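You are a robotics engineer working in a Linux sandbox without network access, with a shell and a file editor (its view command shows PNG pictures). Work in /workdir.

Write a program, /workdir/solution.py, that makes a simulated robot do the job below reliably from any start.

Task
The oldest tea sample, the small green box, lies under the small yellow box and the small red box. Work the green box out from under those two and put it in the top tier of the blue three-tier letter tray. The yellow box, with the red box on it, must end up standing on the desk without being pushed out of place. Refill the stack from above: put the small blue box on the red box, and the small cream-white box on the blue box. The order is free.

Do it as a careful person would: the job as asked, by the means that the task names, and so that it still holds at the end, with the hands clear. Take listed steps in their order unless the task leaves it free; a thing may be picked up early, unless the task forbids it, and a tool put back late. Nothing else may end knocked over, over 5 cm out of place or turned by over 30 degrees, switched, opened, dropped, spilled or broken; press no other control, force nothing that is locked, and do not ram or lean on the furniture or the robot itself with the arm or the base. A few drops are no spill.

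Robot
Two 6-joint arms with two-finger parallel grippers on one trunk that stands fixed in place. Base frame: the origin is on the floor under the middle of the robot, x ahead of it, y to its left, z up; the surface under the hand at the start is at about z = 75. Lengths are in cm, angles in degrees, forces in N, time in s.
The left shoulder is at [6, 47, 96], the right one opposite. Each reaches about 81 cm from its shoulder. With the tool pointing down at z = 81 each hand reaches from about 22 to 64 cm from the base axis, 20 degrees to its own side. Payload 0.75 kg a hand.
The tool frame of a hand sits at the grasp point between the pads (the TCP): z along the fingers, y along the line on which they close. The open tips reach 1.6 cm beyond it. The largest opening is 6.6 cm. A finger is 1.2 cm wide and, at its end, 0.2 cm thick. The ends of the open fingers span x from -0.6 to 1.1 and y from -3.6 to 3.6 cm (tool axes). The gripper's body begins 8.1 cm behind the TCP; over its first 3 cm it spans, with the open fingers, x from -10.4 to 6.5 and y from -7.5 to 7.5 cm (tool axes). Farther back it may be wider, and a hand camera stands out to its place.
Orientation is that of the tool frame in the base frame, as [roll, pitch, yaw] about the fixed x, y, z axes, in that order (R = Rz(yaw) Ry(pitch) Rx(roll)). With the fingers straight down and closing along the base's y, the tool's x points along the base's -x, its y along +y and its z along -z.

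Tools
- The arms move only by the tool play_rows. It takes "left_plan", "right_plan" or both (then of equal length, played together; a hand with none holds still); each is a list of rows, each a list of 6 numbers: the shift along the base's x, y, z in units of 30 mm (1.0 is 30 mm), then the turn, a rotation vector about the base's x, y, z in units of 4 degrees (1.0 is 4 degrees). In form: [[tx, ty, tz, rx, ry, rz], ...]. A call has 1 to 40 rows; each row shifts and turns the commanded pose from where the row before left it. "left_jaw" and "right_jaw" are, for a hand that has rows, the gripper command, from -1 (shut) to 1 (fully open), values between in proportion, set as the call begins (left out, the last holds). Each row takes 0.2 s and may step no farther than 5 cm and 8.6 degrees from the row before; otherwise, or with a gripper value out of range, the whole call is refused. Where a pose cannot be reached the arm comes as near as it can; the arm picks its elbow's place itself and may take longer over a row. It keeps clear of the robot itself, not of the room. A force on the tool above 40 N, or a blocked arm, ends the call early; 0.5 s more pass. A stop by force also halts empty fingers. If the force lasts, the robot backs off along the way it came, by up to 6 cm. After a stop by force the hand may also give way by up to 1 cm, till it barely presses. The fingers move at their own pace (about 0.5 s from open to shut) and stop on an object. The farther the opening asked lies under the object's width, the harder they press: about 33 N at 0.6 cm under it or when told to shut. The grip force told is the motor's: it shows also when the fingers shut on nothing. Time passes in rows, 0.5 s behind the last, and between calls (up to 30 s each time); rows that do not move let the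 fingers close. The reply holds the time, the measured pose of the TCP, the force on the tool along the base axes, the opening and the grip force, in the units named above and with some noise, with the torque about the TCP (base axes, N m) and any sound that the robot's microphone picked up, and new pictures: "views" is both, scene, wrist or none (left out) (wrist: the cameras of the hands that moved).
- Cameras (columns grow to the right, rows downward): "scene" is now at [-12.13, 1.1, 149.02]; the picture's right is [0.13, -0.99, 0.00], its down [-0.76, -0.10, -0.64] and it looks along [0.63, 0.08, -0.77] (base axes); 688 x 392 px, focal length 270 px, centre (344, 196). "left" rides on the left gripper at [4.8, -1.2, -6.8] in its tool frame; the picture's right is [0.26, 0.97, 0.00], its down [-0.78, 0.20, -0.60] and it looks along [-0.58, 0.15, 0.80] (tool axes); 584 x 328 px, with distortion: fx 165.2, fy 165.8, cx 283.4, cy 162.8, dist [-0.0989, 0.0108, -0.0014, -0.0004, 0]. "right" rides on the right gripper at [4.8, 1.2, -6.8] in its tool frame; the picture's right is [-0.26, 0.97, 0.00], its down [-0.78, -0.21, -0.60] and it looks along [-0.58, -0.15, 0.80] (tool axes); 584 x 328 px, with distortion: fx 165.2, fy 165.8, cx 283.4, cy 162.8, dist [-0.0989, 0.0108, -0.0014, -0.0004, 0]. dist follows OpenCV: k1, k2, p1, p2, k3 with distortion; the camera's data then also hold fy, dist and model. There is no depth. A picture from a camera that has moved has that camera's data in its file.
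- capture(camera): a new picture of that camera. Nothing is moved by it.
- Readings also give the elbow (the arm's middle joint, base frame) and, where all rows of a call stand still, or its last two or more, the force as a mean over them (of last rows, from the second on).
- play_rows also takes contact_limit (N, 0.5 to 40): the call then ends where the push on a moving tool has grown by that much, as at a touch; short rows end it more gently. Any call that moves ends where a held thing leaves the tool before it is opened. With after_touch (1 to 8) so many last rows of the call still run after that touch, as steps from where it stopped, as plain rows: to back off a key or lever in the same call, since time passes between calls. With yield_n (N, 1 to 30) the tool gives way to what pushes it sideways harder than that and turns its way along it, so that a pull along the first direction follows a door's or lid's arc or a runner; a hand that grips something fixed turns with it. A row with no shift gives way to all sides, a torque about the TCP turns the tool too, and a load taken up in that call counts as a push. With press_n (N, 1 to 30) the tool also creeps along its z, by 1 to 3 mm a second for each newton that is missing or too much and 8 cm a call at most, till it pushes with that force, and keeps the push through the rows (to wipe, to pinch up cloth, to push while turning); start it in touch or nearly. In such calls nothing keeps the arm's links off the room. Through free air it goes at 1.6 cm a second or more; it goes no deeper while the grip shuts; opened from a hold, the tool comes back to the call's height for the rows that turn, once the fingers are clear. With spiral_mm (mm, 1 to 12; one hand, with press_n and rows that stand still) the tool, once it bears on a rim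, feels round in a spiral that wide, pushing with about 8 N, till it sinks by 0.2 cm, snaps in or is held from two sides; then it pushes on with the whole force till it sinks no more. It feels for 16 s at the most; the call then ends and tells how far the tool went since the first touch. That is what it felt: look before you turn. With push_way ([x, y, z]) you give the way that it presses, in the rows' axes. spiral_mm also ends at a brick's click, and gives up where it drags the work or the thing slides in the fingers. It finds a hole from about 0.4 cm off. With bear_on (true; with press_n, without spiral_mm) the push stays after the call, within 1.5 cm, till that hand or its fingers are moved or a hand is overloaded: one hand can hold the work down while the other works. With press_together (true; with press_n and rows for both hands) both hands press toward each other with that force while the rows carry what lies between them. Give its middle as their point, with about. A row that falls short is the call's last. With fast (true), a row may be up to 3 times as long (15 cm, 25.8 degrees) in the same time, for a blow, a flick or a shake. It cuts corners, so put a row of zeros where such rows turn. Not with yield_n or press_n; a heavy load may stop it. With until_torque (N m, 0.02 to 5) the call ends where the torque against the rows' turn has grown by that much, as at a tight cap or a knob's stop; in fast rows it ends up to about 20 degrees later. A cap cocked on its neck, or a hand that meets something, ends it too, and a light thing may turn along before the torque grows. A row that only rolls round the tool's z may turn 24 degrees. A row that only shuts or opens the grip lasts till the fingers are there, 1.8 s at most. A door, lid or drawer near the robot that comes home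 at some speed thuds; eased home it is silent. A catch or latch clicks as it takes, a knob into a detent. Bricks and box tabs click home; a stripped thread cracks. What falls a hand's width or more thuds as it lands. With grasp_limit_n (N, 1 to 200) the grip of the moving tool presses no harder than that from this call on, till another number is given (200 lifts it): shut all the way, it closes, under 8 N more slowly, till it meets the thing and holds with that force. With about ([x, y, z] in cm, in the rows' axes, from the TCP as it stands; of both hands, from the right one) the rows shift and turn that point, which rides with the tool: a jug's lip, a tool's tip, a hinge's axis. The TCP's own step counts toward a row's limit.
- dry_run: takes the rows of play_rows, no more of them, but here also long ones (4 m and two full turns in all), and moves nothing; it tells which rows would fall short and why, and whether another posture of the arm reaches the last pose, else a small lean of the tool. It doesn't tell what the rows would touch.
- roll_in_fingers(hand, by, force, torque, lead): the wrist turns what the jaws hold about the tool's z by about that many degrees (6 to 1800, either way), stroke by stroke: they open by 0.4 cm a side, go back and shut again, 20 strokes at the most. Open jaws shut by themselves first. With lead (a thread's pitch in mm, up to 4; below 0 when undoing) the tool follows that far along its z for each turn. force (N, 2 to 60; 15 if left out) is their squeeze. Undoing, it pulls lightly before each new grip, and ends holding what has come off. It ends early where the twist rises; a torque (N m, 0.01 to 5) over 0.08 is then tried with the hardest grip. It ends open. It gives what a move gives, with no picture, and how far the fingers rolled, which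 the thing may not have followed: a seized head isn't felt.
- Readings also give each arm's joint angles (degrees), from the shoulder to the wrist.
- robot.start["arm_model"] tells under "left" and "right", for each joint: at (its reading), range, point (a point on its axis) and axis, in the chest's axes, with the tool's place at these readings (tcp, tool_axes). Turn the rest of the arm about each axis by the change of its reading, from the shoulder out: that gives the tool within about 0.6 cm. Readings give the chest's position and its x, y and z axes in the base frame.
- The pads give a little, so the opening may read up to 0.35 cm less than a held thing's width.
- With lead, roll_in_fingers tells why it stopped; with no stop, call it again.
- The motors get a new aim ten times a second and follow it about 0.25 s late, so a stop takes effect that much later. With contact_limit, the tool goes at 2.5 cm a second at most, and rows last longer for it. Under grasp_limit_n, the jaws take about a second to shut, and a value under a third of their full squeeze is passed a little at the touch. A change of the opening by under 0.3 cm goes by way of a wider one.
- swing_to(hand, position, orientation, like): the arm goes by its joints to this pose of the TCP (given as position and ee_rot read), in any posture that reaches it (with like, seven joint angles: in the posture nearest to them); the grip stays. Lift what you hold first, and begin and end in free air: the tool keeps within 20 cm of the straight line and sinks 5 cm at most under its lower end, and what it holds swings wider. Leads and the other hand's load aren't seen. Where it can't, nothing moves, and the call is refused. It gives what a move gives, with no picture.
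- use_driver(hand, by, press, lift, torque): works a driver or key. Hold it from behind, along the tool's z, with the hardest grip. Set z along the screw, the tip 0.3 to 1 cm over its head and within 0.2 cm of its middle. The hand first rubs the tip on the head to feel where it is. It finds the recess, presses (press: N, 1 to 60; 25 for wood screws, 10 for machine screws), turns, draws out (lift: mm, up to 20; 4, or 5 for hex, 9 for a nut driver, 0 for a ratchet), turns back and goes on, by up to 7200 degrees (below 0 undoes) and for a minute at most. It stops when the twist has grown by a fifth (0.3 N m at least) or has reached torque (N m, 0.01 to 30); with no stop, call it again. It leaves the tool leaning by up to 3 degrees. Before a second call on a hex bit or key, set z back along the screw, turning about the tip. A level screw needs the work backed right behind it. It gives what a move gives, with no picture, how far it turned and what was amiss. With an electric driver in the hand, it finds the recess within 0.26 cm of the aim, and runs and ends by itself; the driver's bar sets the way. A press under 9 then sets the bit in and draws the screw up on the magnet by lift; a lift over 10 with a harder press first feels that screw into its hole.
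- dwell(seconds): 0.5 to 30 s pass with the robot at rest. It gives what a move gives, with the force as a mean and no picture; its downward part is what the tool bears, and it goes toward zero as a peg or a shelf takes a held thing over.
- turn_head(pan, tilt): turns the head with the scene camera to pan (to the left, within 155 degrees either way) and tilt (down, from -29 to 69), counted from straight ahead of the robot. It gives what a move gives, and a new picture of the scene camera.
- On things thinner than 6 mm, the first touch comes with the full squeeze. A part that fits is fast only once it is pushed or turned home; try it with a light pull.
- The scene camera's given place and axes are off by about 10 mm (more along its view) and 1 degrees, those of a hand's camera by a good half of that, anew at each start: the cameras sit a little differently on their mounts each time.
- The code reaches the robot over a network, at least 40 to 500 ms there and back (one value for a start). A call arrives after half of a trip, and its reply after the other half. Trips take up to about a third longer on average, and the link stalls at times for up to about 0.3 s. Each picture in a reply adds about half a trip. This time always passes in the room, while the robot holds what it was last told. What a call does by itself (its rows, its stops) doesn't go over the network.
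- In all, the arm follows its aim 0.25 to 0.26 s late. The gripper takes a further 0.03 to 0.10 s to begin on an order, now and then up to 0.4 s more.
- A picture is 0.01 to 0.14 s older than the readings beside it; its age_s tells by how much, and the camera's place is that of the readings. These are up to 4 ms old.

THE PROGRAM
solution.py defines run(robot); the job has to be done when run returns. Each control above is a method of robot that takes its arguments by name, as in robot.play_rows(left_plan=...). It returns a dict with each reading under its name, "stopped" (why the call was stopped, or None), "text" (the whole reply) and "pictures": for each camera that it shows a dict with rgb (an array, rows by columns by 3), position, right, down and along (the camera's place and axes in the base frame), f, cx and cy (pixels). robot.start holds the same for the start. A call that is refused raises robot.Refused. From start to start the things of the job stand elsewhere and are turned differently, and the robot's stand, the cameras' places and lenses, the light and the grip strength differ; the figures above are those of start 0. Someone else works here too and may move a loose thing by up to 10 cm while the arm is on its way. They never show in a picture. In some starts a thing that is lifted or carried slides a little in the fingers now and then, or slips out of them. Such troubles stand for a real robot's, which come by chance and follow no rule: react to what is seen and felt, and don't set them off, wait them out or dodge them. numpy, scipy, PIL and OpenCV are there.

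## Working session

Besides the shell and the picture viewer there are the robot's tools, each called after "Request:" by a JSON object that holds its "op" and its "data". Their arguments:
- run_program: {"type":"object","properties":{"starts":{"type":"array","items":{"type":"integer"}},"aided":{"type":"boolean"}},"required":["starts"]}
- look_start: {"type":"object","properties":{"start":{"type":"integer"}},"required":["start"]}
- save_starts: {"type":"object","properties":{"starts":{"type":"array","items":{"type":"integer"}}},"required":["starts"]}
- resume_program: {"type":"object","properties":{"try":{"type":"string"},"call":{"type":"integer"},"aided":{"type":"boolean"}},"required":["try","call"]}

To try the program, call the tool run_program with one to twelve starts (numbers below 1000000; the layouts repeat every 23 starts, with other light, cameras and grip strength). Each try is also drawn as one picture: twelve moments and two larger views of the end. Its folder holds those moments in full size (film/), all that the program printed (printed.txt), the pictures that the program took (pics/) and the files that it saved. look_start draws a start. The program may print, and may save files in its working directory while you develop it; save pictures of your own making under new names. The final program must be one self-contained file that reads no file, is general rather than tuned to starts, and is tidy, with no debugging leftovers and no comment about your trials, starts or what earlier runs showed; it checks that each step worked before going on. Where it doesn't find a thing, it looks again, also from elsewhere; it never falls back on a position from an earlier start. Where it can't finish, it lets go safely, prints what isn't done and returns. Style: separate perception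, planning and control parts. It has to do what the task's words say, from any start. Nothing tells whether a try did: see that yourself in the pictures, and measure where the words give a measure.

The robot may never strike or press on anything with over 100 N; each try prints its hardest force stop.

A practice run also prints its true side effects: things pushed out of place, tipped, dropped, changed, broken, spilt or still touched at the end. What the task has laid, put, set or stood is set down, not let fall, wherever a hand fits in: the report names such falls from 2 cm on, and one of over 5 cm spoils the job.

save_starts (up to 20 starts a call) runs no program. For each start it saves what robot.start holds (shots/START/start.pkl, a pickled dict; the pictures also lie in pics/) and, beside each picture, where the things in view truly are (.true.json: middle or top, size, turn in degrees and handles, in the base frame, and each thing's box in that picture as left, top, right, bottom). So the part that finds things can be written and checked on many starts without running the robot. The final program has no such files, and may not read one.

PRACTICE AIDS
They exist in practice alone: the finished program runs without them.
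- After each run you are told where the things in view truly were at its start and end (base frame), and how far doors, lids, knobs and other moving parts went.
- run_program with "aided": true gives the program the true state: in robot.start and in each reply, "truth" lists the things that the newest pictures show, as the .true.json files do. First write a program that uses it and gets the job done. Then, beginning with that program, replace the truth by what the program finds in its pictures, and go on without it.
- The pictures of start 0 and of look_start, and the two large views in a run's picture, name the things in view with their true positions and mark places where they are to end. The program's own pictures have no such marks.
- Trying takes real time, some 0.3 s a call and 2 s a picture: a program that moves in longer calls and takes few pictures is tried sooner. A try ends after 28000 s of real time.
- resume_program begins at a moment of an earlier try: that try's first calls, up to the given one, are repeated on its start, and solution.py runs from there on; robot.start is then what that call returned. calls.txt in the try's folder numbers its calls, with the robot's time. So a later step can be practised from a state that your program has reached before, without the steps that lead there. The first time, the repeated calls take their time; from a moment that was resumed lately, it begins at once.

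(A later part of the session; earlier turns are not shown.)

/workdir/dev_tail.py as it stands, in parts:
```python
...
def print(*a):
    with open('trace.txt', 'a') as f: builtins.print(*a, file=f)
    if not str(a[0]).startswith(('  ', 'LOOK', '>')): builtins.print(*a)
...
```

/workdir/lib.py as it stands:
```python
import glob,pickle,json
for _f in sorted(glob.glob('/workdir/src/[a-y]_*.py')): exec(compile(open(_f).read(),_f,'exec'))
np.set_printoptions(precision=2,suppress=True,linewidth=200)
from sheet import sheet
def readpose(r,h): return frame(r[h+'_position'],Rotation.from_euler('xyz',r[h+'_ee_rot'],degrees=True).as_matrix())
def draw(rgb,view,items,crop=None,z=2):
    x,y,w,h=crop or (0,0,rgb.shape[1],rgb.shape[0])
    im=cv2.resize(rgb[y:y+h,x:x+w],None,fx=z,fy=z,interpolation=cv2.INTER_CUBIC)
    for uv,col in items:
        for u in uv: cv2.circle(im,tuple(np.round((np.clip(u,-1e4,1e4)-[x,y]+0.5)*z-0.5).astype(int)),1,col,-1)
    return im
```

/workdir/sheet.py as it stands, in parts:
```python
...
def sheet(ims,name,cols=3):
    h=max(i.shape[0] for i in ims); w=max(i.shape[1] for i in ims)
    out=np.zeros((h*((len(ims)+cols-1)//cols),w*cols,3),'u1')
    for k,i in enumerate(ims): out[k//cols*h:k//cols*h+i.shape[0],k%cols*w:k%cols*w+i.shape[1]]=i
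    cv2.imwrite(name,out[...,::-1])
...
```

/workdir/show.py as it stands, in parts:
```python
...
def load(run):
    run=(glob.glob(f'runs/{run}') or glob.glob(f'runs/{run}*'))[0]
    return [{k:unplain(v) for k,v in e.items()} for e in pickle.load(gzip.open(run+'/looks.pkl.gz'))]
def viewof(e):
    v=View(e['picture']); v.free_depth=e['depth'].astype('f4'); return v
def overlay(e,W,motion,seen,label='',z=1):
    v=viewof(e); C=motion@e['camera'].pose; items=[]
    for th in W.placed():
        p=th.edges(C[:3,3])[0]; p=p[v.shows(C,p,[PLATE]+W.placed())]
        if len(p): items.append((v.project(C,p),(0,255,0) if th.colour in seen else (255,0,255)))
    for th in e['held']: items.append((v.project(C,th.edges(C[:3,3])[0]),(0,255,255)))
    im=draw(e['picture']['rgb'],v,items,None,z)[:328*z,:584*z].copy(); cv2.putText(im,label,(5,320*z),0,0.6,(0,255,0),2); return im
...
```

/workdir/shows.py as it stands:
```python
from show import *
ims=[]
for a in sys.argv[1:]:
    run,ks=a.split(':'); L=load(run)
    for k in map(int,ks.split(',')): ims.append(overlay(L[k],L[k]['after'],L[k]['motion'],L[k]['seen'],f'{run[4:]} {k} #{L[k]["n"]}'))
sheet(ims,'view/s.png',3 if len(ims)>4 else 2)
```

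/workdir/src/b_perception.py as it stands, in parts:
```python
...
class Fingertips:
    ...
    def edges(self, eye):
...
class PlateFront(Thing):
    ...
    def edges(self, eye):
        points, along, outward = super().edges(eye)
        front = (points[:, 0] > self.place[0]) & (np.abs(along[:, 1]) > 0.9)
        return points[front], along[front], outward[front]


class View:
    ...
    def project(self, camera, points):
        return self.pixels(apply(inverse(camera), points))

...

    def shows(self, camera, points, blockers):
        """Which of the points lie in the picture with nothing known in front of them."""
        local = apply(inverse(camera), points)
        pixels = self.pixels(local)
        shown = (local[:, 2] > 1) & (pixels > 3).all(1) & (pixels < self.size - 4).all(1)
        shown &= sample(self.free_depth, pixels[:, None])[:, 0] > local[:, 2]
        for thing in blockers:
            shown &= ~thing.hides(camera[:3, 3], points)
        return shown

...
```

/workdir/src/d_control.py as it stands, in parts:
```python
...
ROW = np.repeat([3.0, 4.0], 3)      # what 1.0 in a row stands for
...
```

Request:
{"op": "run_program", "data": {"starts": [40,43,44,45,46,51]}}

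```text
start 40: the program ran to its end; ended at 291 s after 141 calls; force stops 0; side effects: none; picture: runs/017_start40/film.png
truly, at the start (base frame, cm): tea sample box middle [32.0, 5.8, 77.2], turned -90.0 degrees; out-tray stack upper tier top [65.0, 2.5, 97.0], turned -90.0 degrees; tea sample box middle [46.8, -14.2, 77.2], turned -136.0 degrees; tea sample box middle [32.0, 5.8, 86.2], turned -90.0 degrees; tea sample box middle [29.8, -4.8, 77.2], turned 49.0 degrees; tea sample box middle [32.0, 5.8, 81.7], turned -90.0 degrees; tied bundle of flat boxes middle [42.5, 36.0, 82.5], turned -86.0 degrees; flat gift box middle [43.4, 34.5, 77.8], turned -94.0 degrees; red ledger middle [65.0, 3.0, 87.4], turned -90.0 degrees
truly, at the end (base frame, cm): tea sample box middle [60.6, -4.9, 99.2], turned -71.0 degrees; out-tray stack upper tier top [65.0, 2.5, 97.0], turned -90.0 degrees; tea sample box middle [32.2, 6.0, 86.2], turned -89.0 degrees; tea sample box middle [32.2, 5.9, 81.7], turned -89.0 degrees; tea sample box middle [32.1, 6.0, 90.7], turned -90.0 degrees; tied bundle of flat boxes middle [42.5, 36.0, 82.5], turned -86.0 degrees; flat gift box middle [43.4, 34.5, 77.8], turned -94.0 degrees; flat gift box middle [43.4, 36.1, 77.0], turned -87.0 degrees; flat gift box middle [42.4, 35.3, 76.2], turned -90.0 degrees; flat gift box middle [42.5, 35.6, 75.4], turned -90.0 degrees; tea sample box middle [32.2, 5.9, 77.2], turned -89.0 degrees
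pair [ 0.02 -0.05] [ 0.01 -0.05]

start 43: the program ran to its end; ended at 363 s after 155 calls; force stops 0; side effects: none; picture: runs/017_start43/film.png
truly, at the start (base frame, cm): tea sample box middle [32.0, 5.8, 77.2], turned -90.0 degrees; out-tray stack upper tier top [65.0, 2.5, 97.0], turned -90.0 degrees; tea sample box middle [46.8, 3.0, 77.2], turned 124.0 degrees; tea sample box middle [32.0, 5.8, 86.2], turned -90.0 degrees; tea sample box middle [22.4, -3.1, 77.2], turned 7.0 degrees; tea sample box middle [32.0, 5.8, 81.7], turned -90.0 degrees; tied bundle of flat boxes middle [42.5, 36.0, 82.5], turned -86.0 degrees; flat gift box middle [43.4, 34.6, 77.8], turned -94.0 degrees; flat gift box middle [42.4, 35.3, 76.2], turned -90.0 degrees; flat gift box middle [43.4, 36.1, 77.0], turned -87.0 degrees; flat gift box middle [42.5, 35.6, 75.4], turned -90.0 degrees; red ledger middle [65.0, 3.0, 87.4], turned -90.0 degrees; out-tray stack middle [65.0, 2.5, 88.3], turned -90.0 degrees
truly, at the end (base frame, cm): tea sample box middle [61.7, -3.7, 99.2], turned -61.0 degrees; out-tray stack upper tier top [65.0, 2.5, 97.0], turned -90.0 degrees; tea sample box middle [31.8, 5.7, 86.2], turned 89.0 degrees; tea sample box middle [32.0, 5.6, 81.7], turned -91.0 degrees; tea sample box middle [31.8, 5.7, 90.7], turned 89.0 degrees; tied bundle of flat boxes middle [42.5, 36.0, 82.5], turned -86.0 degrees; flat gift box middle [43.4, 34.6, 77.8], turned -94.0 degrees; flat gift box middle [43.4, 36.1, 77.0], turned -87.0 degrees; flat gift box middle [42.4, 35.3, 76.2], turned -90.0 degrees; flat gift box middle [42.5, 35.6, 75.4], turned -90.0 degrees; tea sample box middle [31.9, 5.6, 77.2], turned -91.0 degrees
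pair [-0.13 -0.07] [-0.1  -0.05]

start 44: the program ran to its end; ended at 288 s after 140 calls; force stops 0; side effects: none; picture: runs/017_start44/film.png
truly, at the start (base frame, cm): tea sample box middle [32.0, 0.8, 77.2], turned -90.0 degrees; out-tray stack upper tier top [65.0, -2.5, 97.0], turned -90.0 degrees; tea sample box middle [38.6, -18.5, 77.2], turned 29.0 degrees; tea sample box middle [32.0, 0.8, 86.2], turned -90.0 degrees; tea sample box middle [28.6, -10.5, 77.2], turned -85.0 degrees; tea sample box middle [32.0, 0.8, 81.7], turned -90.0 degrees; tied bundle of flat boxes middle [42.5, 31.0, 82.5], turned -86.0 degrees; flat gift box middle [43.4, 29.5, 77.8], turned -94.0 degrees; flat gift box middle [42.4, 30.3, 76.2], turned -90.0 degrees; flat gift box middle [43.4, 31.1, 77.0], turned -87.0 degrees; flat gift box middle [42.5, 30.6, 75.4], turned -90.0 degrees; red ledger middle [65.0, -2.0, 87.4], turned -90.0 degrees
truly, at the end (base frame, cm): tea sample box middle [63.8, -7.8, 99.2], turned -58.0 degrees; out-tray stack upper tier top [65.0, -2.5, 97.0], turned -90.0 degrees; tea sample box middle [31.6, 0.9, 86.2], turned -90.0 degrees; tea sample box middle [31.6, 0.9, 81.7], turned -90.0 degrees; tea sample box middle [31.4, 0.8, 90.7], turned -90.0 degrees; tied bundle of flat boxes middle [42.5, 31.0, 82.5], turned -86.0 degrees; flat gift box middle [43.4, 29.5, 77.8], turned -94.0 degrees; flat gift box middle [43.4, 31.1, 77.0], turned -87.0 degrees; flat gift box middle [42.4, 30.3, 76.2], turned -90.0 degrees; flat gift box middle [42.5, 30.6, 75.4], turned -90.0 degrees; tea sample box middle [31.6, 0.7, 77.2], turned -90.0 degrees
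pair [-0.4  0.1] [-0.35  0.15]

start 45: the program ran to its end; ended at 299 s after 146 calls; force stops 0; side effects: none; picture: runs/017_start45/film.png
truly, at the start (base frame, cm): tea sample box middle [32.0, 5.8, 77.2], turned -90.0 degrees; out-tray stack upper tier top [65.0, 2.5, 97.0], turned -90.0 degrees; tea sample box middle [40.2, -15.7, 77.2], turned -152.0 degrees; tea sample box middle [32.0, 5.8, 86.2], turned -90.0 degrees; tea sample box middle [28.6, -11.1, 77.2], turned -51.0 degrees; tea sample box middle [32.0, 5.8, 81.7], turned -90.0 degrees; tied bundle of flat boxes middle [42.5, 36.0, 82.5], turned -86.0 degrees; red ledger middle [65.0, 3.0, 87.4], turned -90.0 degrees; out-tray stack middle [65.0, 2.5, 88.3], turned -90.0 degrees; flat gift box middle [43.4, 34.6, 77.8], turned -94.0 degrees
truly, at the end (base frame, cm): tea sample box middle [62.4, -2.4, 99.2], turned -50.0 degrees; out-tray stack upper tier top [65.0, 2.5, 97.0], turned -90.0 degrees; tea sample box middle [32.5, 6.2, 86.2], turned 91.0 degrees; tea sample box middle [32.4, 6.0, 81.7], turned -89.0 degrees; tea sample box middle [32.4, 6.2, 90.7], turned -91.0 degrees; tied bundle of flat boxes middle [42.5, 36.0, 82.5], turned -86.0 degrees; flat gift box middle [43.4, 34.6, 77.8], turned -94.0 degrees; flat gift box middle [43.4, 36.1, 77.0], turned -87.0 degrees; flat gift box middle [42.4, 35.3, 76.2], turned -90.0 degrees; flat gift box middle [42.5, 35.6, 75.4], turned -90.0 degrees; tea sample box middle [32.3, 5.9, 77.2], turned -89.0 degrees
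pair [0.19 0.01] [0.24 0.05]

start 46: the program ran to its end; ended at 292 s after 141 calls; force stops 0; side effects: none; picture: runs/017_start46/film.png
truly, at the start (base frame, cm): tea sample box middle [32.0, 5.8, 77.2], turned -90.0 degrees; out-tray stack upper tier top [65.0, 2.5, 97.0], turned -90.0 degrees; tea sample box middle [37.3, -4.8, 77.2], turned 126.0 degrees; tea sample box middle [32.0, 5.8, 86.2], turned -90.0 degrees; tea sample box middle [38.6, -14.8, 77.2], turned 103.0 degrees; tea sample box middle [32.0, 5.8, 81.7], turned -90.0 degrees; tied bundle of flat boxes middle [42.5, 36.0, 82.5], turned -86.0 degrees; flat gift box middle [43.4, 34.5, 77.8], turned -94.0 degrees; red ledger middle [65.0, 3.0, 87.4], turned -90.0 degrees; out-tray stack middle [65.0, 2.5, 88.3], turned -90.0 degrees
truly, at the end (base frame, cm): tea sample box middle [61.8, -3.7, 99.2], turned -70.0 degrees; out-tray stack upper tier top [65.0, 2.5, 97.0], turned -90.0 degrees; tea sample box middle [31.9, 7.0, 86.2], turned 89.0 degrees; tea sample box middle [31.9, 6.2, 81.7], turned -91.0 degrees; tea sample box middle [31.7, 6.8, 90.7], turned 88.0 degrees; tied bundle of flat boxes middle [42.5, 36.0, 82.5], turned -86.0 degrees; flat gift box middle [43.4, 34.5, 77.8], turned -94.0 degrees; flat gift box middle [43.4, 36.1, 77.0], turned -87.0 degrees; flat gift box middle [42.4, 35.3, 76.2], turned -90.0 degrees; flat gift box middle [42.5, 35.6, 75.4], turned -90.0 degrees; tea sample box middle [31.9, 6.0, 77.2], turned -90.0 degrees
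pair [-0.02  0.2 ] [-0.    0.31]

start 51: the program ran to its end; ended at 1232 s after 617 calls; force stops 0; side effects: none; picture: runs/017_start51/film.png
truly, at the start (base frame, cm): tea sample box middle [32.0, 0.8, 77.2], turned -90.0 degrees; out-tray stack upper tier top [65.0, -2.5, 97.0], turned -90.0 degrees; tea sample box middle [47.5, -4.5, 77.2], turned 8.0 degrees; tea sample box middle [32.0, 0.8, 86.2], turned -90.0 degrees; tea sample box middle [22.6, -16.2, 77.2], turned 72.0 degrees; tea sample box middle [32.0, 0.8, 81.7], turned -90.0 degrees; tied bundle of flat boxes middle [42.5, 31.0, 82.5], turned -86.0 degrees; flat gift box middle [43.4, 29.6, 77.8], turned -94.0 degrees; red ledger middle [65.0, -2.0, 87.4], turned -90.0 degrees; flat gift box middle [42.4, 30.3, 76.2], turned -90.0 degrees; flat gift box middle [43.4, 31.1, 77.0], turned -87.0 degrees; out-tray stack middle [65.0, -2.5, 88.3], turned -90.0 degrees; flat gift box middle [42.5, 30.6, 75.4], turned -90.0 degrees
truly, at the end (base frame, cm): tea sample box middle [60.9, -9.4, 99.2], turned -61.0 degrees; out-tray stack upper tier top [65.0, -2.5, 97.0], turned -90.0 degrees; tea sample box middle [49.4, -3.3, 77.2], turned 10.0 degrees; tea sample box middle [31.9, 0.7, 81.7], turned -90.0 degrees; tea sample box middle [22.6, -16.2, 77.2], turned 72.0 degrees; tied bundle of flat boxes middle [42.5, 31.0, 82.5], turned -86.0 degrees; flat gift box middle [43.4, 29.6, 77.8], turned -94.0 degrees; flat gift box middle [43.4, 31.1, 77.0], turned -87.0 degrees; flat gift box middle [42.4, 30.3, 76.2], turned -90.0 degrees; flat gift box middle [42.5, 30.6, 75.4], turned -90.0 degrees; tea sample box middle [31.9, 0.7, 77.2], turned -90.0 degrees
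pair [ 0.03 -0.03] [ 0.04 -0.05]
the green box did not touch down where it should
the green box did not touch down where it should
the green box is not seen where it was
the green box is not seen where it was
the green box did not touch down where it should
the green box did not touch down where it should
the green box did not touch down where it should
the green box did not touch down where it should
the green box did not touch down where it should
the fingers did not get round the blue box
the fingers did not get round the blue box
the fingers did not get round the blue box
the fingers did not get round the blue box
the fingers did not get round the blue box
Not done: the blue box does not stand on the red.
Not done: the white box does not stand on the blue.
```

```bash
cd /workdir && grep -n "TROUBLE\|^> put\|^> transfer\|^> shove" runs/017_start51/trace.txt | cut -c1-100 | head -30; awk '/^> put/{f=1} f' runs/017_start51/trace.txt | head -48 | cut -c1-180
```

```text
74:> put right 
79:> TROUBLE put the right hand can't set the green box down there
80:> put right 
92:> TROUBLE lower the green box did not touch down where it should
95:> put right 
96:> TROUBLE put the right hand can't set the green box down there
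97:> put right 
112:> TROUBLE lower the green box did not touch down where it should
115:> put right 
136:> TROUBLE lower the green box did not touch down where it should
137:> put right 
153:> transfer green 
169:> put right 
181:> transfer green 
188:> TROUBLE take the green box is not seen where it was
195:> transfer green 
206:> TROUBLE take the green box is not seen where it was
213:> transfer green 
233:> put right 
280:> TROUBLE lower the green box did not touch down where it should
283:> put right 
284:> TROUBLE put the right hand can't set the green box down there
285:> put right 
325:> TROUBLE lower the green box did not touch down where it should
328:> put right 
329:> TROUBLE put the right hand can't set the green box down there
330:> put right 
343:> TROUBLE lower the green box did not touch down where it should
346:> put right 
347:> TROUBLE put the right hand can't set the green box down there
> put right 
  #57 t122 l n11 to (32.00 31.00 107.00 az-0.0 t0.0) miss [-0.02 -0.56  1.03] [-1.  -0.3 -0.3] F[10. -8.  5.] w6.60  
  #58 t127 r n14 to (46.62 -8.14 110.61 az20.3 t50.3) miss [ 0.38  0.53 -0.26] [ 0.2  0.8 -0.4] F[ 0.  1. -8.] w5.83  
   held green [  2.41  -0.1    0.32   0.17 -21.88  -1.16]
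LOOK 12 #59 [ 0.01 -0.24 -0.24 -2.08 -0.64 -0.91] tray[s1.00 n76 65.1 -2.2 -0] cpu 0.2
> TROUBLE put the right hand can't set the green box down there
> put right 
  #60 t133 r n15 to (37.40 -14.29 84.70 az-20.8 t28.4) miss [-0.35 -0.41  0.65] [-0.8 -0.5 -0.3] F[2. 2. 6.] w5.83  
  #61 t135 r n1 to (37.40 -14.29 84.70 az-20.8 t28.4) miss [-0.12  0.02 -0.04] [-0.1  0.1 -0.1] F[ -9. -12.   3.] w5.83  
   held green [-0.03 -0.11 -0.05  1.52 -0.8  -0.74]
LOOK 13 #62 [ 0.1  -0.2   0.31  1.69  0.13  0.44] tray[s0.93 n42 64.7 -2.2 -0] blue[s0.88 n23 47.9 -3.3 8] cpu 0.4
> lower right  
  #63 t138 r n3 to (37.43 -14.38 83.56 az-20.6 t27.7) miss [ 0.25 -0.09  0.59] [-0.  -0.5  0.8] F[ 1. -0. 10.] w5.83  
  #64 t140 r n2 to (37.43 -14.38 83.56 az-20.6 t27.7) miss [0.2  0.17 0.52] [ 1.  -0.7 -0.7] F[ -6. -12.   6.] w5.83  
  #65 t142 r n4 to (37.45 -14.32 82.14 az-20.7 t27.6) miss [0.31 0.49 1.32] [ 1.4 -1.   0.4] F[-0. -0. 14.] w5.88  
  #66 t144 r n3 to (37.45 -14.32 82.14 az-20.7 t27.6) miss [0.31 0.52 1.27] [ 1.5 -1.1  0.2] F[ 1. -0. 14.] w5.88  
  #67 t145 r n2 to (37.41 -14.44 84.98 az-20.4 t27.7) miss [-0.15  0.49  0.08] [ 1.3 -0.1 -0.8] F[  1.   0. -10.] w5.88  
  #68 t147 r n1 to (37.41 -14.44 84.98 az-20.4 t27.7) miss [-0.03  0.05  0.1 ] [-0.1  0.4  0.2] F[ 7. 11. -7.] w5.88  
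> TROUBLE lower the green box did not touch down where it should
the green box did not touch down where it should
> deliver right
> put right 
> TROUBLE put the right hand can't set the green box down there
> put right 
  #69 t150 r n6 to (37.49 -14.06 86.92 az-0.7 t27.6) miss [-0.07 -0.26 -0.31] [-0.3  0.3 -0.2] F[ 9. 14. -6.] w5.88  
  #70 t152 r n1 to (37.49 -14.06 86.92 az-0.7 t27.6) miss [ 0.13  0.06 -0.03] [0.1 0.1 0.2] F[-1. -2. -9.] w5.88  
   held green [-0.54  0.15 -2.54 -0.28 17.94 -0.13]
LOOK 14 #71 [ 0.14 -0.2  -0.1  -0.26  0.28  0.19] tray[s1.00 n47 64.9 -2.3 0] blue[s0.89 n21 48.0 -3.5 9] yellow[s1.00 n12 32.0 1.4 0] cpu 0.5
  #72 t156 r n5 to (37.00 -14.09 84.60 az-1.0 t45.5) miss [ 0.07 -0.15  0.23] [ 0.1 -0.2  0.2] F[2. 2. 5.] w5.88  
   held green [ 0.    0.    0.03  0.35 -0.62 -0.71]
LOOK 15 #73 [-0.23  0.13  0.09  0.91  0.01  0.87] tray[s0.97 n64 65.0 -2.4 1] blue[s0.75 n22 48.2 -3.5 8] cpu 0.6
> lower right  
  #74 t160 r n3 to (36.92 -14.16 83.46 az-0.6 t45.3) miss [0.21 0.23 0.57] [ 0.3 -0.9 -0.1] F[-4. -9. 10.] w5.88  
  #75 t161 r n2 to (36.92 -14.16 83.46 az-0.6 t45.3) miss [0.29 0.26 0.49] [ 0.3 -0.5  0.4] F[ 7. 10.  6.] w5.85  
  #76 t163 r n4 to (37.02 -14.15 82.13 az-1.3 t44.9) miss [0.18 0.23 1.08] [ 0.9 -0.6  0.1] F[-4. -9. 14.] w5.88  
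  #77 t165 r n2 to (37.02 -14.15 82.13 az-1.3 t44.9) miss [0.27 0.34 1.01] [ 1.4 -0.8 -0.3] F[ -4. -12.  17.] w5.90  
  #78 t166 r n2 to (36.82 -14.17 84.80 az0.1 t45.7) miss [-0.16  0.62  0.24] [ 1.7  0.7 -0.2] F[ 7. 12. -9.] w5.88  
  #79 t168 r n1 to (36.82 -14.17 84.80 az0.1 t45.7) miss [-0.08  0.04 -0.01] [-0.1 -0.1 -0. ] F[2. 2. 5.] w5.88  
> TROUBLE lower the green box did not touch down where it should
the green box did not touch down where it should
> deliver right
> put right 
  #80 t172 r n11 to (43.82 -8.02 111.74 az29.3 t44.9) miss [ 0.3   0.48 -0.38] [-0.1  0.5  0.2] F[-12. -13.  -8.] w5.88  
   held green [-1.67  0.06 -1.77  0.16  8.04  0.35]
LOOK 16 #81 [ 0.03 -0.21 -0.36 -1.38 -1.08 -1.34] tray[s0.84 n66 64.9 -2.3 0] cpu 0.2
  #82 t176 r n6 to (53.28 -5.59 112.29 az29.6 t52.9) miss [-0.08  0.06 -0.73] [-0.4  0.6  0.1] F[-10.  -9.  -4.] w5.88  
   held green [-0.34 -0.02 -0.22  0.61 -1.82 -0.57]
LOOK 17 #83 [-0.05  0.02  0.02  0.3   0.72 -0.13] tray[s0.91 n38 65.0 -2.3 1] cpu 0.2
```

```bash
cd /workdir && sed -n 30,73p runs/017_start51/trace.txt | cut -c1-180; python3 shows.py 017_start51:12,13,14,16,17,18
```

```text
> pull
  #23 t58 l n6 to (36.55 1.11 85.39 az0.2 t-9.8) miss [-0.17 -0.17 -0.35] [0.2 0.2 0. ] F[-18.  24.  -2.] w5.83  
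  #24 t59 l n1 to (36.55 1.11 85.39 az0.2 t-9.8) miss [-0.1  -0.01 -0.13] [0.1 0.2 0.1] F[ 15. -21.  -4.] w5.83  
   held yellow [-0.02  0.04 -0.04  0.17  0.41  0.32]
LOOK 6 #25 [-0.02  0.01 -0.02  0.08  0.12  0.02] tray[s1.00 n19 65.2 -2.3 1] cpu 0.2
> stand_by
> take right green Grasp(flip=0, tilt=50, back=2.5, up=1.7, lean=4)
  #26 t62 r n3 to (29.08 1.14 87.50 az-0.1 t50.0) miss [-0.28 -0.08 -0.08] [-0.1 -0.1 -0.1] F[ -4. -17.   4.] w6.60  
LOOK 7 #27 [-0.24  0.21  0.19 -0.01  0.31  0.23] tray[s0.97 n36 65.0 -2.0 -0] green[s1.00 n34 31.8 1.3 -0] blue[s0.69 n11 47.9 -4.5 9] white[s1.00 n16 22.4 -16.0 -18] cpu 0.6
  #28 t66 r n2 to (28.93 1.30 84.31 az-0.3 t50.0) miss [ 0.11 -0.09  0.48] [0.3 0.1 0. ] F[-1.  1.  5.] w6.60  
LOOK 8 #29 [-0.07  0.09 -0.07 -0.11  0.04  0.  ] tray[s0.97 n28 64.9 -2.0 0] green[s0.98 n35 31.8 1.3 -0] blue[s0.79 n16 48.2 -4.6 9] white[s1.00 n14 22.4 -16.0 -18] cpu 0.6
  #30 t69 r n2 to (29.09 1.31 82.02 az-0.0 t50.0) miss [-0.04 -0.02  0.02] [ 0.3  0.  -0.4] F[-3. -8.  6.] w6.60  
LOOK 9 #31 [ 0.13 -0.04 -0.03  0.07  0.06 -0.48] tray[s0.95 n20 64.9 -2.3 1] green[s0.86 n36 31.9 1.3 -1] blue[s0.94 n15 47.5 -4.2 15] white[s1.00 n12 22.3 -16.0 -18] cpu 0.6
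  #32 t72 r n3 to (29.30 1.27 80.47 az-0.7 t50.0) miss [0.01 0.07 0.2 ] [0.1 0.  0.2] F[ -4. -15.   6.] w6.60  
  #33 t74 r n3 to (29.41 1.28 78.95 az-0.6 t50.0) miss [-0.04  0.14  0.25] [ 0.3 -0.   0. ] F[ -4. -14.   6.] w6.60  
  #34 t75 r n1 to (29.41 1.28 78.95 az-0.6 t50.0) miss [0.09 0.07 0.16] [ 0.6 -0.2  0. ] F[0. 4. 4.] w6.60  
  #35 jaw r 0.0 -> w5.83 moved [ 0.03 -0.06 -0.1  -0.26 -0.1  -0.  ] F[-1.  1.  5.] 13.2
  #36 t79 r n1 to (29.54 1.29 79.36 az-0.5 t50.3) miss [-0.05 -0.09 -0.27] [-0.5  0.3  0.1] F[ 0.  0. -9.] w5.83  
  #37 t81 r n5 to (29.57 4.12 79.38 az3.5 t50.4) miss [ 0.18 -0.43 -0.23] [-0.4 -0.1 -0.8] F[ -3. -17.   6.] w5.83  
  #38 t82 r n1 to (29.57 4.12 79.38 az3.5 t50.4) miss [-0.    0.05 -0.05] [0.2 0.1 0.1] F[-0. -2. -8.] w5.83  
  #39 t85 r n8 to (29.67 8.51 79.41 az13.5 t50.4) miss [-0.2   0.04 -0.16] [0.1 0.3 0.2] F[ -3. -15.   6.] w5.83  
  #40 t88 r n7 to (29.41 8.87 83.86 az16.5 t50.4) miss [ 0.01  0.33 -0.2 ] [-0.  -0.   0.1] F[ 4. 22. -9.] w5.83  
  #41 t89 r n1 to (29.41 8.87 83.86 az16.5 t50.4) miss [-0.1  -0.21 -0.25] [-0.5  0.1 -0. ] F[ 3. 22. -9.] w5.83  
  #42 t90 r n1 to (29.41 8.87 83.86 az16.5 t50.4) miss [-0.01  0.03 -0.03] [0.  0.1 0.4] F[ 0.  4. -8.] w5.83  
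  #43 t93 r n9 to (24.71 8.89 87.36 az16.5 t50.4) miss [0.31 0.07 0.05] [-0.1 -0.1  0.1] F[ 3. 16. -8.] w5.83  
  #44 t94 r n1 to (24.71 8.89 87.36 az16.5 t50.4) miss [-0.09 -0.09 -0.21] [-0.2 -0.1 -0.1] F[ 3. 21. -6.] w5.83  
> restore
   held yellow [-0.04  0.03 -0.01 -0.41 -0.45 -0.02]
LOOK 10 #45 [0. 0. 0. 0. 0. 0.]  cpu 0.0
  #46 t99 l n9 to (32.69 1.04 81.85 az0.5 t-9.9) miss [ 0.09  0.18 -0.03] [ 0.  -0.1 -0.3] F[ 15. -22.  -5.] w5.83  
> lower left  
  #47 t100 l n2 to (32.74 1.13 80.84 az0.3 t-9.8) miss [-0.09  0.16 -0.09] [0.1 0.  0. ] F[ 3. -4.  5.] w5.83  
  #48 t102 l n2 to (32.69 1.04 79.85 az0.5 t-9.9) miss [-0.03  0.    0.12] [ 0.  -0.1 -0.1] F[-10.  16.   3.] w5.83  
  #49 t104 l n4 to (32.69 1.04 78.45 az0.5 t-9.9) miss [-0.08 -0.04  0.46] [ 0.1  0.1 -0. ] F[-2.  4.  9.] w5.83  
  #51 jaw l 6.6 -> w6.60 moved [ 0.01 -0.01 -0.17 -0.1  -0.1   0.12] F[ 2. -3.  3.] 0.1
> withdraw left
  #52 t109 l n4 to (32.33 0.96 82.24 az0.6 t-9.9) miss [ 0.36 -0.25  0.05] [-0.5  0.  -0.1] F[-1.  3. -8.] w6.60  
  #53 t111 l n4 to (32.39 0.71 85.79 az0.5 t-9.9) miss [-0.06  0.03 -0.06] [ 0.3 -0.1  0.2] F[-1.  3. -8.] w6.60  
  #54 t113 l n4 to (32.03 0.74 89.23 az0.6 t-9.8) miss [-0.08 -0.11 -0.12] [ 0.2  0.2 -0. ] F[-1.  2. -8.] w6.60  
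> inspect left yellow
  #55 t116 l n5 to (31.89 6.64 92.11 az0.6 t-10.0) miss [-0.21  0.06 -0.3 ] [ 0.3  0.3 -0.1] F[ 3. -4.  5.] w6.60  
LOOK 11 #56 [ 0.31  0.16  0.18 -0.23  0.6  -0.54] tray[s1.00 n44 65.1 -2.4 0] blue[s0.93 n13 47.0 -4.0 15] white[s1.00 n17 22.5 -16.2 -18] yellow[s1.00 n16 32.2 1.1 -0] cpu 0.6
   singly ('yellow', array([32.21,  1.07]), 0) ('red', array([32.21,  1.04]), 0)
> deliver right
```

View /workdir/view/s.png

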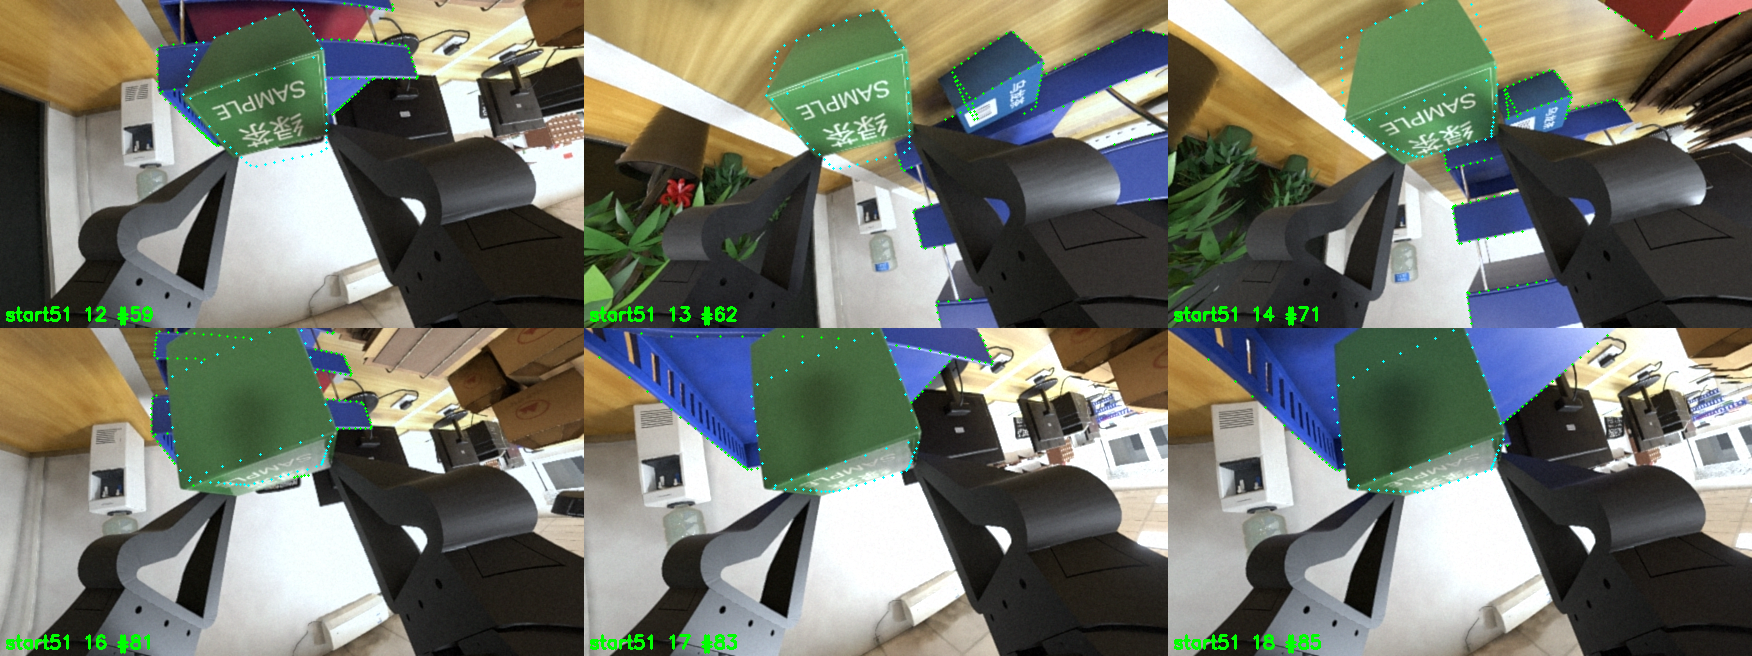

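```bash
cd /workdir && python3 - <<'EOF'
from show import *
L=load('017_start51'); e=L[11]; v=viewof(e); C=e['motion']@e['camera'].pose
g=[b for b in e['blockers'] if b.colour=='green'][0]
p=g.edges(C[:3,3])[0]
im=draw(e['picture']['rgb'],v,[(v.project(C,p),(0,255,255))],None,2)
cv2.imwrite('view/a.png',im[...,::-1])
C=pickle.load(open('runs/017_start51/calls.pkl','rb'))
for i in (44,45,56,57,58,59): print(i,C[i][2]['right_width'],C[i][2]['right_gripper_force'],C[i][2]['right_wrist_force'],C[i][2].get('heard'),[k for k in C[i][2] if not k.startswith(('left','right','chest'))])
rows=np.array(C[58][1]['right_plan']); print(np.cumsum(rows*ROW,0).round(1))
EOF
ls runs/017_start51/film
```

```text
44 5.83 13.3 [2.1, 21.6, -7.0] None ['stopped', 'text', 'time_s', 'head pan, tilt']
45 5.83 12.8 [3.8, 19.5, -5.0] None ['stopped', 'text', 'time_s', 'head pan, tilt']
56 5.83 12.6 [0.5, 7.7, -4.3] None ['stopped', 'text', 'time_s', 'head pan, tilt']
57 5.83 12.3 [1.5, 5.9, -3.4] None ['stopped', 'text', 'time_s', 'head pan, tilt']
58 5.83 12.7 [-0.9, 1.3, -8.4] None ['stopped', 'text', 'time_s', 'head pan, tilt']
59 5.83 12.7 [-0.8, 2.0, -7.2] None ['stopped', 'text', 'time_s', 'head pan, tilt']
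[[  0.    0.3   0.9   1.1  -0.1   0. ]
 [  0.    0.2   3.9   1.1  -0.1   0. ]
 [  0.    0.1   6.9   1.1  -0.1   0. ]
 [ -0.   -0.2   6.5   0.4  -0.    0. ]
 [  2.   -1.7   8.    0.3  -0.1   0.3]
 [  4.   -3.3   9.5   0.2  -0.1   0.7]
 [  6.   -4.9  11.    0.2  -0.2   1. ]
 [  8.   -6.4  12.5   0.1  -0.2   1.4]
 [  9.9  -8.   14.    0.   -0.2   1.7]
 [ 11.9  -9.6  15.5  -0.1  -0.3   2. ]
 [ 12.   -9.4  16.    0.5  -0.5   2. ]
 [ 14.  -10.9  17.5   0.4  -0.6   2.4]
 [ 16.  -12.5  19.1   0.3  -0.7   2.7]
 [ 18.  -14.1  20.6   0.2  -0.8   3.1]
 [ 19.9 -15.6  22.2   0.1  -0.8   3.4]
 [ 21.9 -17.2  23.7   0.   -0.9   3.7]
 [ 21.9 -17.2  23.7   0.   -0.9   3.7]
 [ 21.9 -17.2  23.7   0.   -0.9   3.7]
 [ 21.9 -17.2  23.7   0.   -0.9   3.7]]
00_0s.png
01_37s.png
02_88s.png
03_133s.png
04_195s.png
05_324s.png
06_427s.png
07_651s.png
08_762s.png
09_892s.png
10_1105s.png
11_1232s.png
```

View /workdir/view/a.png

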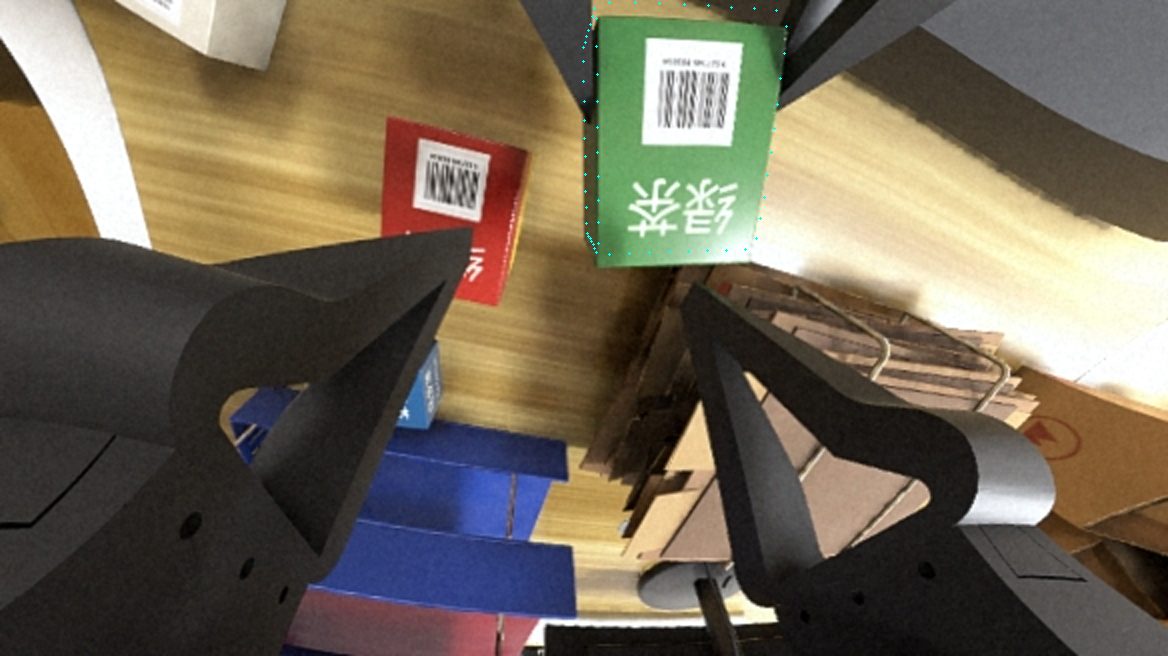

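```bash
cd /workdir && awk '/^> transfer blue/{f=1} f' runs/017_start51/trace.txt | head -52 | cut -c1-180; grep -n "take.*blue" runs/017_start51/trace.txt
```

```text
> transfer blue 
  #535 t1098 r n14 to (45.79 -4.21 87.27 az7.2 t40.0) miss [-0.58 -0.69  0.05] [-0.5 -0.5 -0. ] F[2. 3. 6.] w6.60  
> take right blue Grasp(flip=0, tilt=40, back=-1, up=0.7, lean=20.0)
  #536 t1099 r n1 to (45.79 -4.21 87.27 az7.2 t40.0) miss [-0.12  0.21 -0.06] [ 0.2 -0.3  0.1] F[-11. -16.   2.] w6.60  
LOOK 87 #537 [ 1.09  0.24  0.15  1.76 -0.63  1.25] tray[s0.98 n60 65.9 -3.0 -2] blue[s0.76 n22 47.3 -3.9 8] cpu 0.4
  #538 t1102 r n1 to (44.96 -4.24 87.27 az7.6 t40.0) miss [ 0.25 -0.1  -0.13] [-0.1  0.2 -0.1] F[12. 16. -7.] w6.60  
  #539 t1104 r n2 to (46.04 -4.10 84.27 az7.6 t40.0) miss [-0.16  0.01 -0.22] [-0.6  0.6 -0.1] F[-11. -14.   4.] w6.60  
LOOK 88 #540 [-0.14  0.01  0.16 -0.44  0.72  0.01] tray[s0.93 n52 65.7 -3.0 -2] blue[s0.56 n25 48.8 -3.7 7] cpu 0.5
  #541 t1106 r n1 to (47.53 -3.90 84.27 az6.9 t40.0) miss [-0.11  0.01  0.29] [ 0.5 -0.4  0.1] F[ -8. -11.   4.] w6.60  
  #542 t1108 r n2 to (48.31 -3.80 82.10 az6.9 t40.0) miss [0.14 0.   0.17] [ 0.4 -0.3  0. ] F[-11. -14.   5.] w6.60  
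  #543 t1109 r n1 to (48.31 -3.80 82.10 az6.9 t40.0) miss [0.19 0.   0.18] [ 0.1 -0.1 -0. ] F[-11. -16.   3.] w6.60  
  #544 t1110 r n1 to (48.31 -3.80 82.10 az6.9 t40.0) miss [0.07 0.03 0.17] [-0.1 -0.2 -0.2] F[-0. -2.  5.] w6.60  
LOOK 89 #545 [-0.04 -0.02 -0.02 -0.17  0.1  -0.04] tray[s0.93 n38 65.7 -3.1 -2] blue[s0.78 n35 48.8 -3.7 7] cpu 0.5
  #546 t1114 r n3 to (48.82 -3.73 80.79 az6.9 t40.0) miss [-0.03  0.31  0.63] [ 0.1 -0.1  0.1] F[-10. -12.   8.] w6.60  
  #547 t1115 r n2 to (48.82 -3.73 80.79 az6.9 t40.0) miss [0.1  0.33 0.56] [ 0.2 -0.7  0.7] F[ 5. 11.  7.] w6.60  
  #548 t1117 r n4 to (49.32 -3.66 79.37 az7.0 t40.0) miss [0.53 0.53 2.03] [ 1.7 -1.4 -0. ] F[-13. -14.  14.] w6.60  
  #549 t1119 r n4 to (49.32 -3.66 79.37 az7.0 t40.0) miss [0.55 0.55 2.03] [ 1.5 -1.4  0.4] F[2. 4. 9.] w6.58  
  #550 jaw r 6.6 -> w6.58 moved [ 0.   -0.01 -0.01  0.    0.    0.  ] F[ 2.  5. 10.] 0.0
  #551 t1123 r n5 to (47.30 -3.90 84.92 az7.1 t40.0) miss [0.18 0.16 0.26] [ 1.4  0.1 -1.2] F[12. 16. -8.] w6.60  
  #552 t1125 r n1 to (47.30 -3.90 84.92 az7.1 t40.0) miss [ 0.01 -0.06  0.11] [-0.2  0.2 -0.2] F[12. 16. -7.] w6.60  
> TROUBLE take the fingers did not get round the blue box
the fingers did not get round the blue box
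> transfer blue 
  #553 t1127 r n3 to (46.45 -4.00 87.27 az7.1 t40.0) miss [-0.01  0.11 -0.21] [-0.2  0.2 -0.1] F[12. 17. -7.] w6.60  
> take right blue Grasp(flip=0, tilt=40, back=-1, up=0.7, lean=20.0)
  #554 t1128 r n1 to (46.45 -4.00 87.27 az7.1 t40.0) miss [-0.19 -0.26 -0.46] [-0.8  0.1  0.2] F[12. 18. -5.] w6.60  
LOOK 90 #555 [ 0.06 -0.05  0.04  0.36  0.01  0.06] tray[s0.97 n60 65.7 -3.1 -2] blue[s0.61 n28 50.0 -3.3 10] cpu 0.5
  #556 t1131 r n1 to (47.60 -3.70 87.27 az10.0 t40.0) miss [-0.12  0.01  0.03] [ 0.2  0.1 -0.1] F[-11. -14.   3.] w6.60  
  #557 t1132 r n2 to (48.68 -3.50 84.27 az10.0 t40.0) miss [0.03 0.17 0.14] [0.3 0.2 0.1] F[-11. -14.   4.] w6.60  
LOOK 91 #558 [ 0.6   0.14 -0.04 -0.32 -0.06 -0.11] tray[s0.97 n57 66.3 -3.0 -2] blue[s0.67 n21 49.1 -3.4 10] cpu 0.5
  #559 t1135 r n1 to (47.83 -3.61 84.27 az9.9 t40.0) miss [ 0.18 -0.04  0.18] [ 0.2 -0.2 -0.3] F[13. 18. -7.] w6.60  
  #560 t1137 r n2 to (48.61 -3.48 82.10 az9.9 t40.0) miss [-0.36 -0.09  0.03] [ 0.  -0.3  0.3] F[-10. -12.   5.] w6.60  
  #561 t1138 r n1 to (48.61 -3.48 82.10 az9.9 t40.0) miss [0.16 0.33 0.32] [ 0.5 -0.2  0.1] F[-11. -16.   3.] w6.60  
  #562 t1139 r n1 to (48.61 -3.48 82.10 az9.9 t40.0) miss [0.13 0.16 0.24] [ 0.3 -0.   0.1] F[10. 15. -6.] w6.60  
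LOOK 92 #563 [-0.66 -0.09 -0.03 -0.06  0.04  0.1 ] tray[s0.94 n51 65.8 -3.1 -2] blue[s0.80 n39 50.1 -3.2 10] cpu 0.5
  #564 t1142 r n1 to (49.55 -3.34 82.10 az10.1 t40.0) miss [-0.13 -0.15 -0.3 ] [-0.1  0.2  0. ] F[-12. -15.   5.] w6.60  
  #565 t1144 r n1 to (49.55 -3.34 82.10 az10.1 t40.0) miss [-0.    0.05 -0.02] [-0.1  0.2  0. ] F[-12. -16.   4.] w6.60  
LOOK 93 #566 [ 0.01 -0.03 -0.01 -0.08 -0.09 -0.02] tray[s0.93 n40 65.8 -3.1 -2] blue[s0.65 n27 50.0 -3.2 10] cpu 0.5
  #567 t1147 r n3 to (50.05 -3.22 80.70 az10.1 t39.9) miss [ 0.19 -0.    0.66] [ 0.1 -0.7 -0.1] F[-10. -12.  10.] w6.60  
  #568 t1148 r n2 to (50.05 -3.22 80.70 az10.1 t39.9) miss [0.24 0.08 0.7 ] [ 0.3 -0.5  0.2] F[ -7. -10.   5.] w6.60  
  #569 t1150 r n4 to (50.54 -3.14 79.33 az10.0 t40.0) miss [0.21 0.44 1.98] [ 0.8 -1.5  0.6] F[-14. -15.  17.] w6.60  
  #570 t1152 r n4 to (50.54 -3.14 79.33 az10.0 t40.0) miss [0.38 0.58 2.08] [ 2.1 -1.2 -0.2] F[-8. -8. 11.] w6.60  
  #571 jaw r 6.6 -> w6.60 moved [ 0.01  0.02  0.02  0.07  0.01 -0.13] F[-7. -8. 11.] 0.0
  #572 t1156 r n5 to (48.52 -3.50 84.92 az9.9 t40.0) miss [0.46 0.31 0.94] [ 1.6 -0.2 -0.9] F[14. 17. -7.] w6.60  
  #573 t1158 r n2 to (48.52 -3.50 84.92 az9.9 t40.0) miss [-0.21 -0.19 -0.28] [-0.7  0.3 -0.1] F[3. 3. 5.] w6.60  
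> TROUBLE take the fingers did not get round the blue box
the fingers did not get round the blue box
> transfer blue 
  #574 t1160 r n4 to (46.20 -3.90 87.27 az9.9 t40.0) miss [0.26 0.28 0.04] [ 0.2 -0.1  0.4] F[12. 16. -7.] w6.60  
> take right blue Grasp(flip=0, tilt=40, back=0.5, up=0.7, lean=20.0)
  #575 t1161 r n1 to (46.20 -3.90 87.27 az9.9 t40.0) miss [-0.12 -0.17 -0.41] [-0.1  0.2 -0.3] F[12. 17. -6.] w6.60  
LOOK 94 #576 [ 0.01 -0.07  0.01  0.65 -0.14  0.19] tray[s0.97 n61 65.7 -3.0 -2] blue[s0.65 n28 50.5 -2.8 11] cpu 0.5
678:> take right blue Grasp(flip=0, tilt=40, back=-1, up=0.7, lean=20.0)
696:> TROUBLE take the fingers did not get round the blue box
700:> take right blue Grasp(flip=0, tilt=40, back=-1, up=0.7, lean=20.0)
721:> TROUBLE take the fingers did not get round the blue box
725:> take right blue Grasp(flip=0, tilt=40, back=0.5, up=0.7, lean=20.0)
741:> TROUBLE take the fingers did not get round the blue box
745:> take right blue Grasp(flip=0, tilt=40, back=1.5, up=0.7, lean=20.0)
758:> TROUBLE take the fingers did not get round the blue box
762:> take right blue Grasp(flip=0, tilt=40, back=1.5, up=0.7, lean=20.0)
776:> TROUBLE take the fingers did not get round the blue box
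```

```bash
cd /workdir && python3 - <<'EOF'
from show import *
L=load('017_start51'); ims=[]
for k in (87,88,89,90,92,93):
    e=L[k]; im=overlay(e,e['after'],e['motion'],e['seen'],'',2)[60:460,300:900].copy(); cv2.putText(im,str(k),(5,390),0,0.8,(0,255,0),2); ims.append(im)
sheet(ims,'view/s.png',3)
EOF
```

```text
(no output)
```

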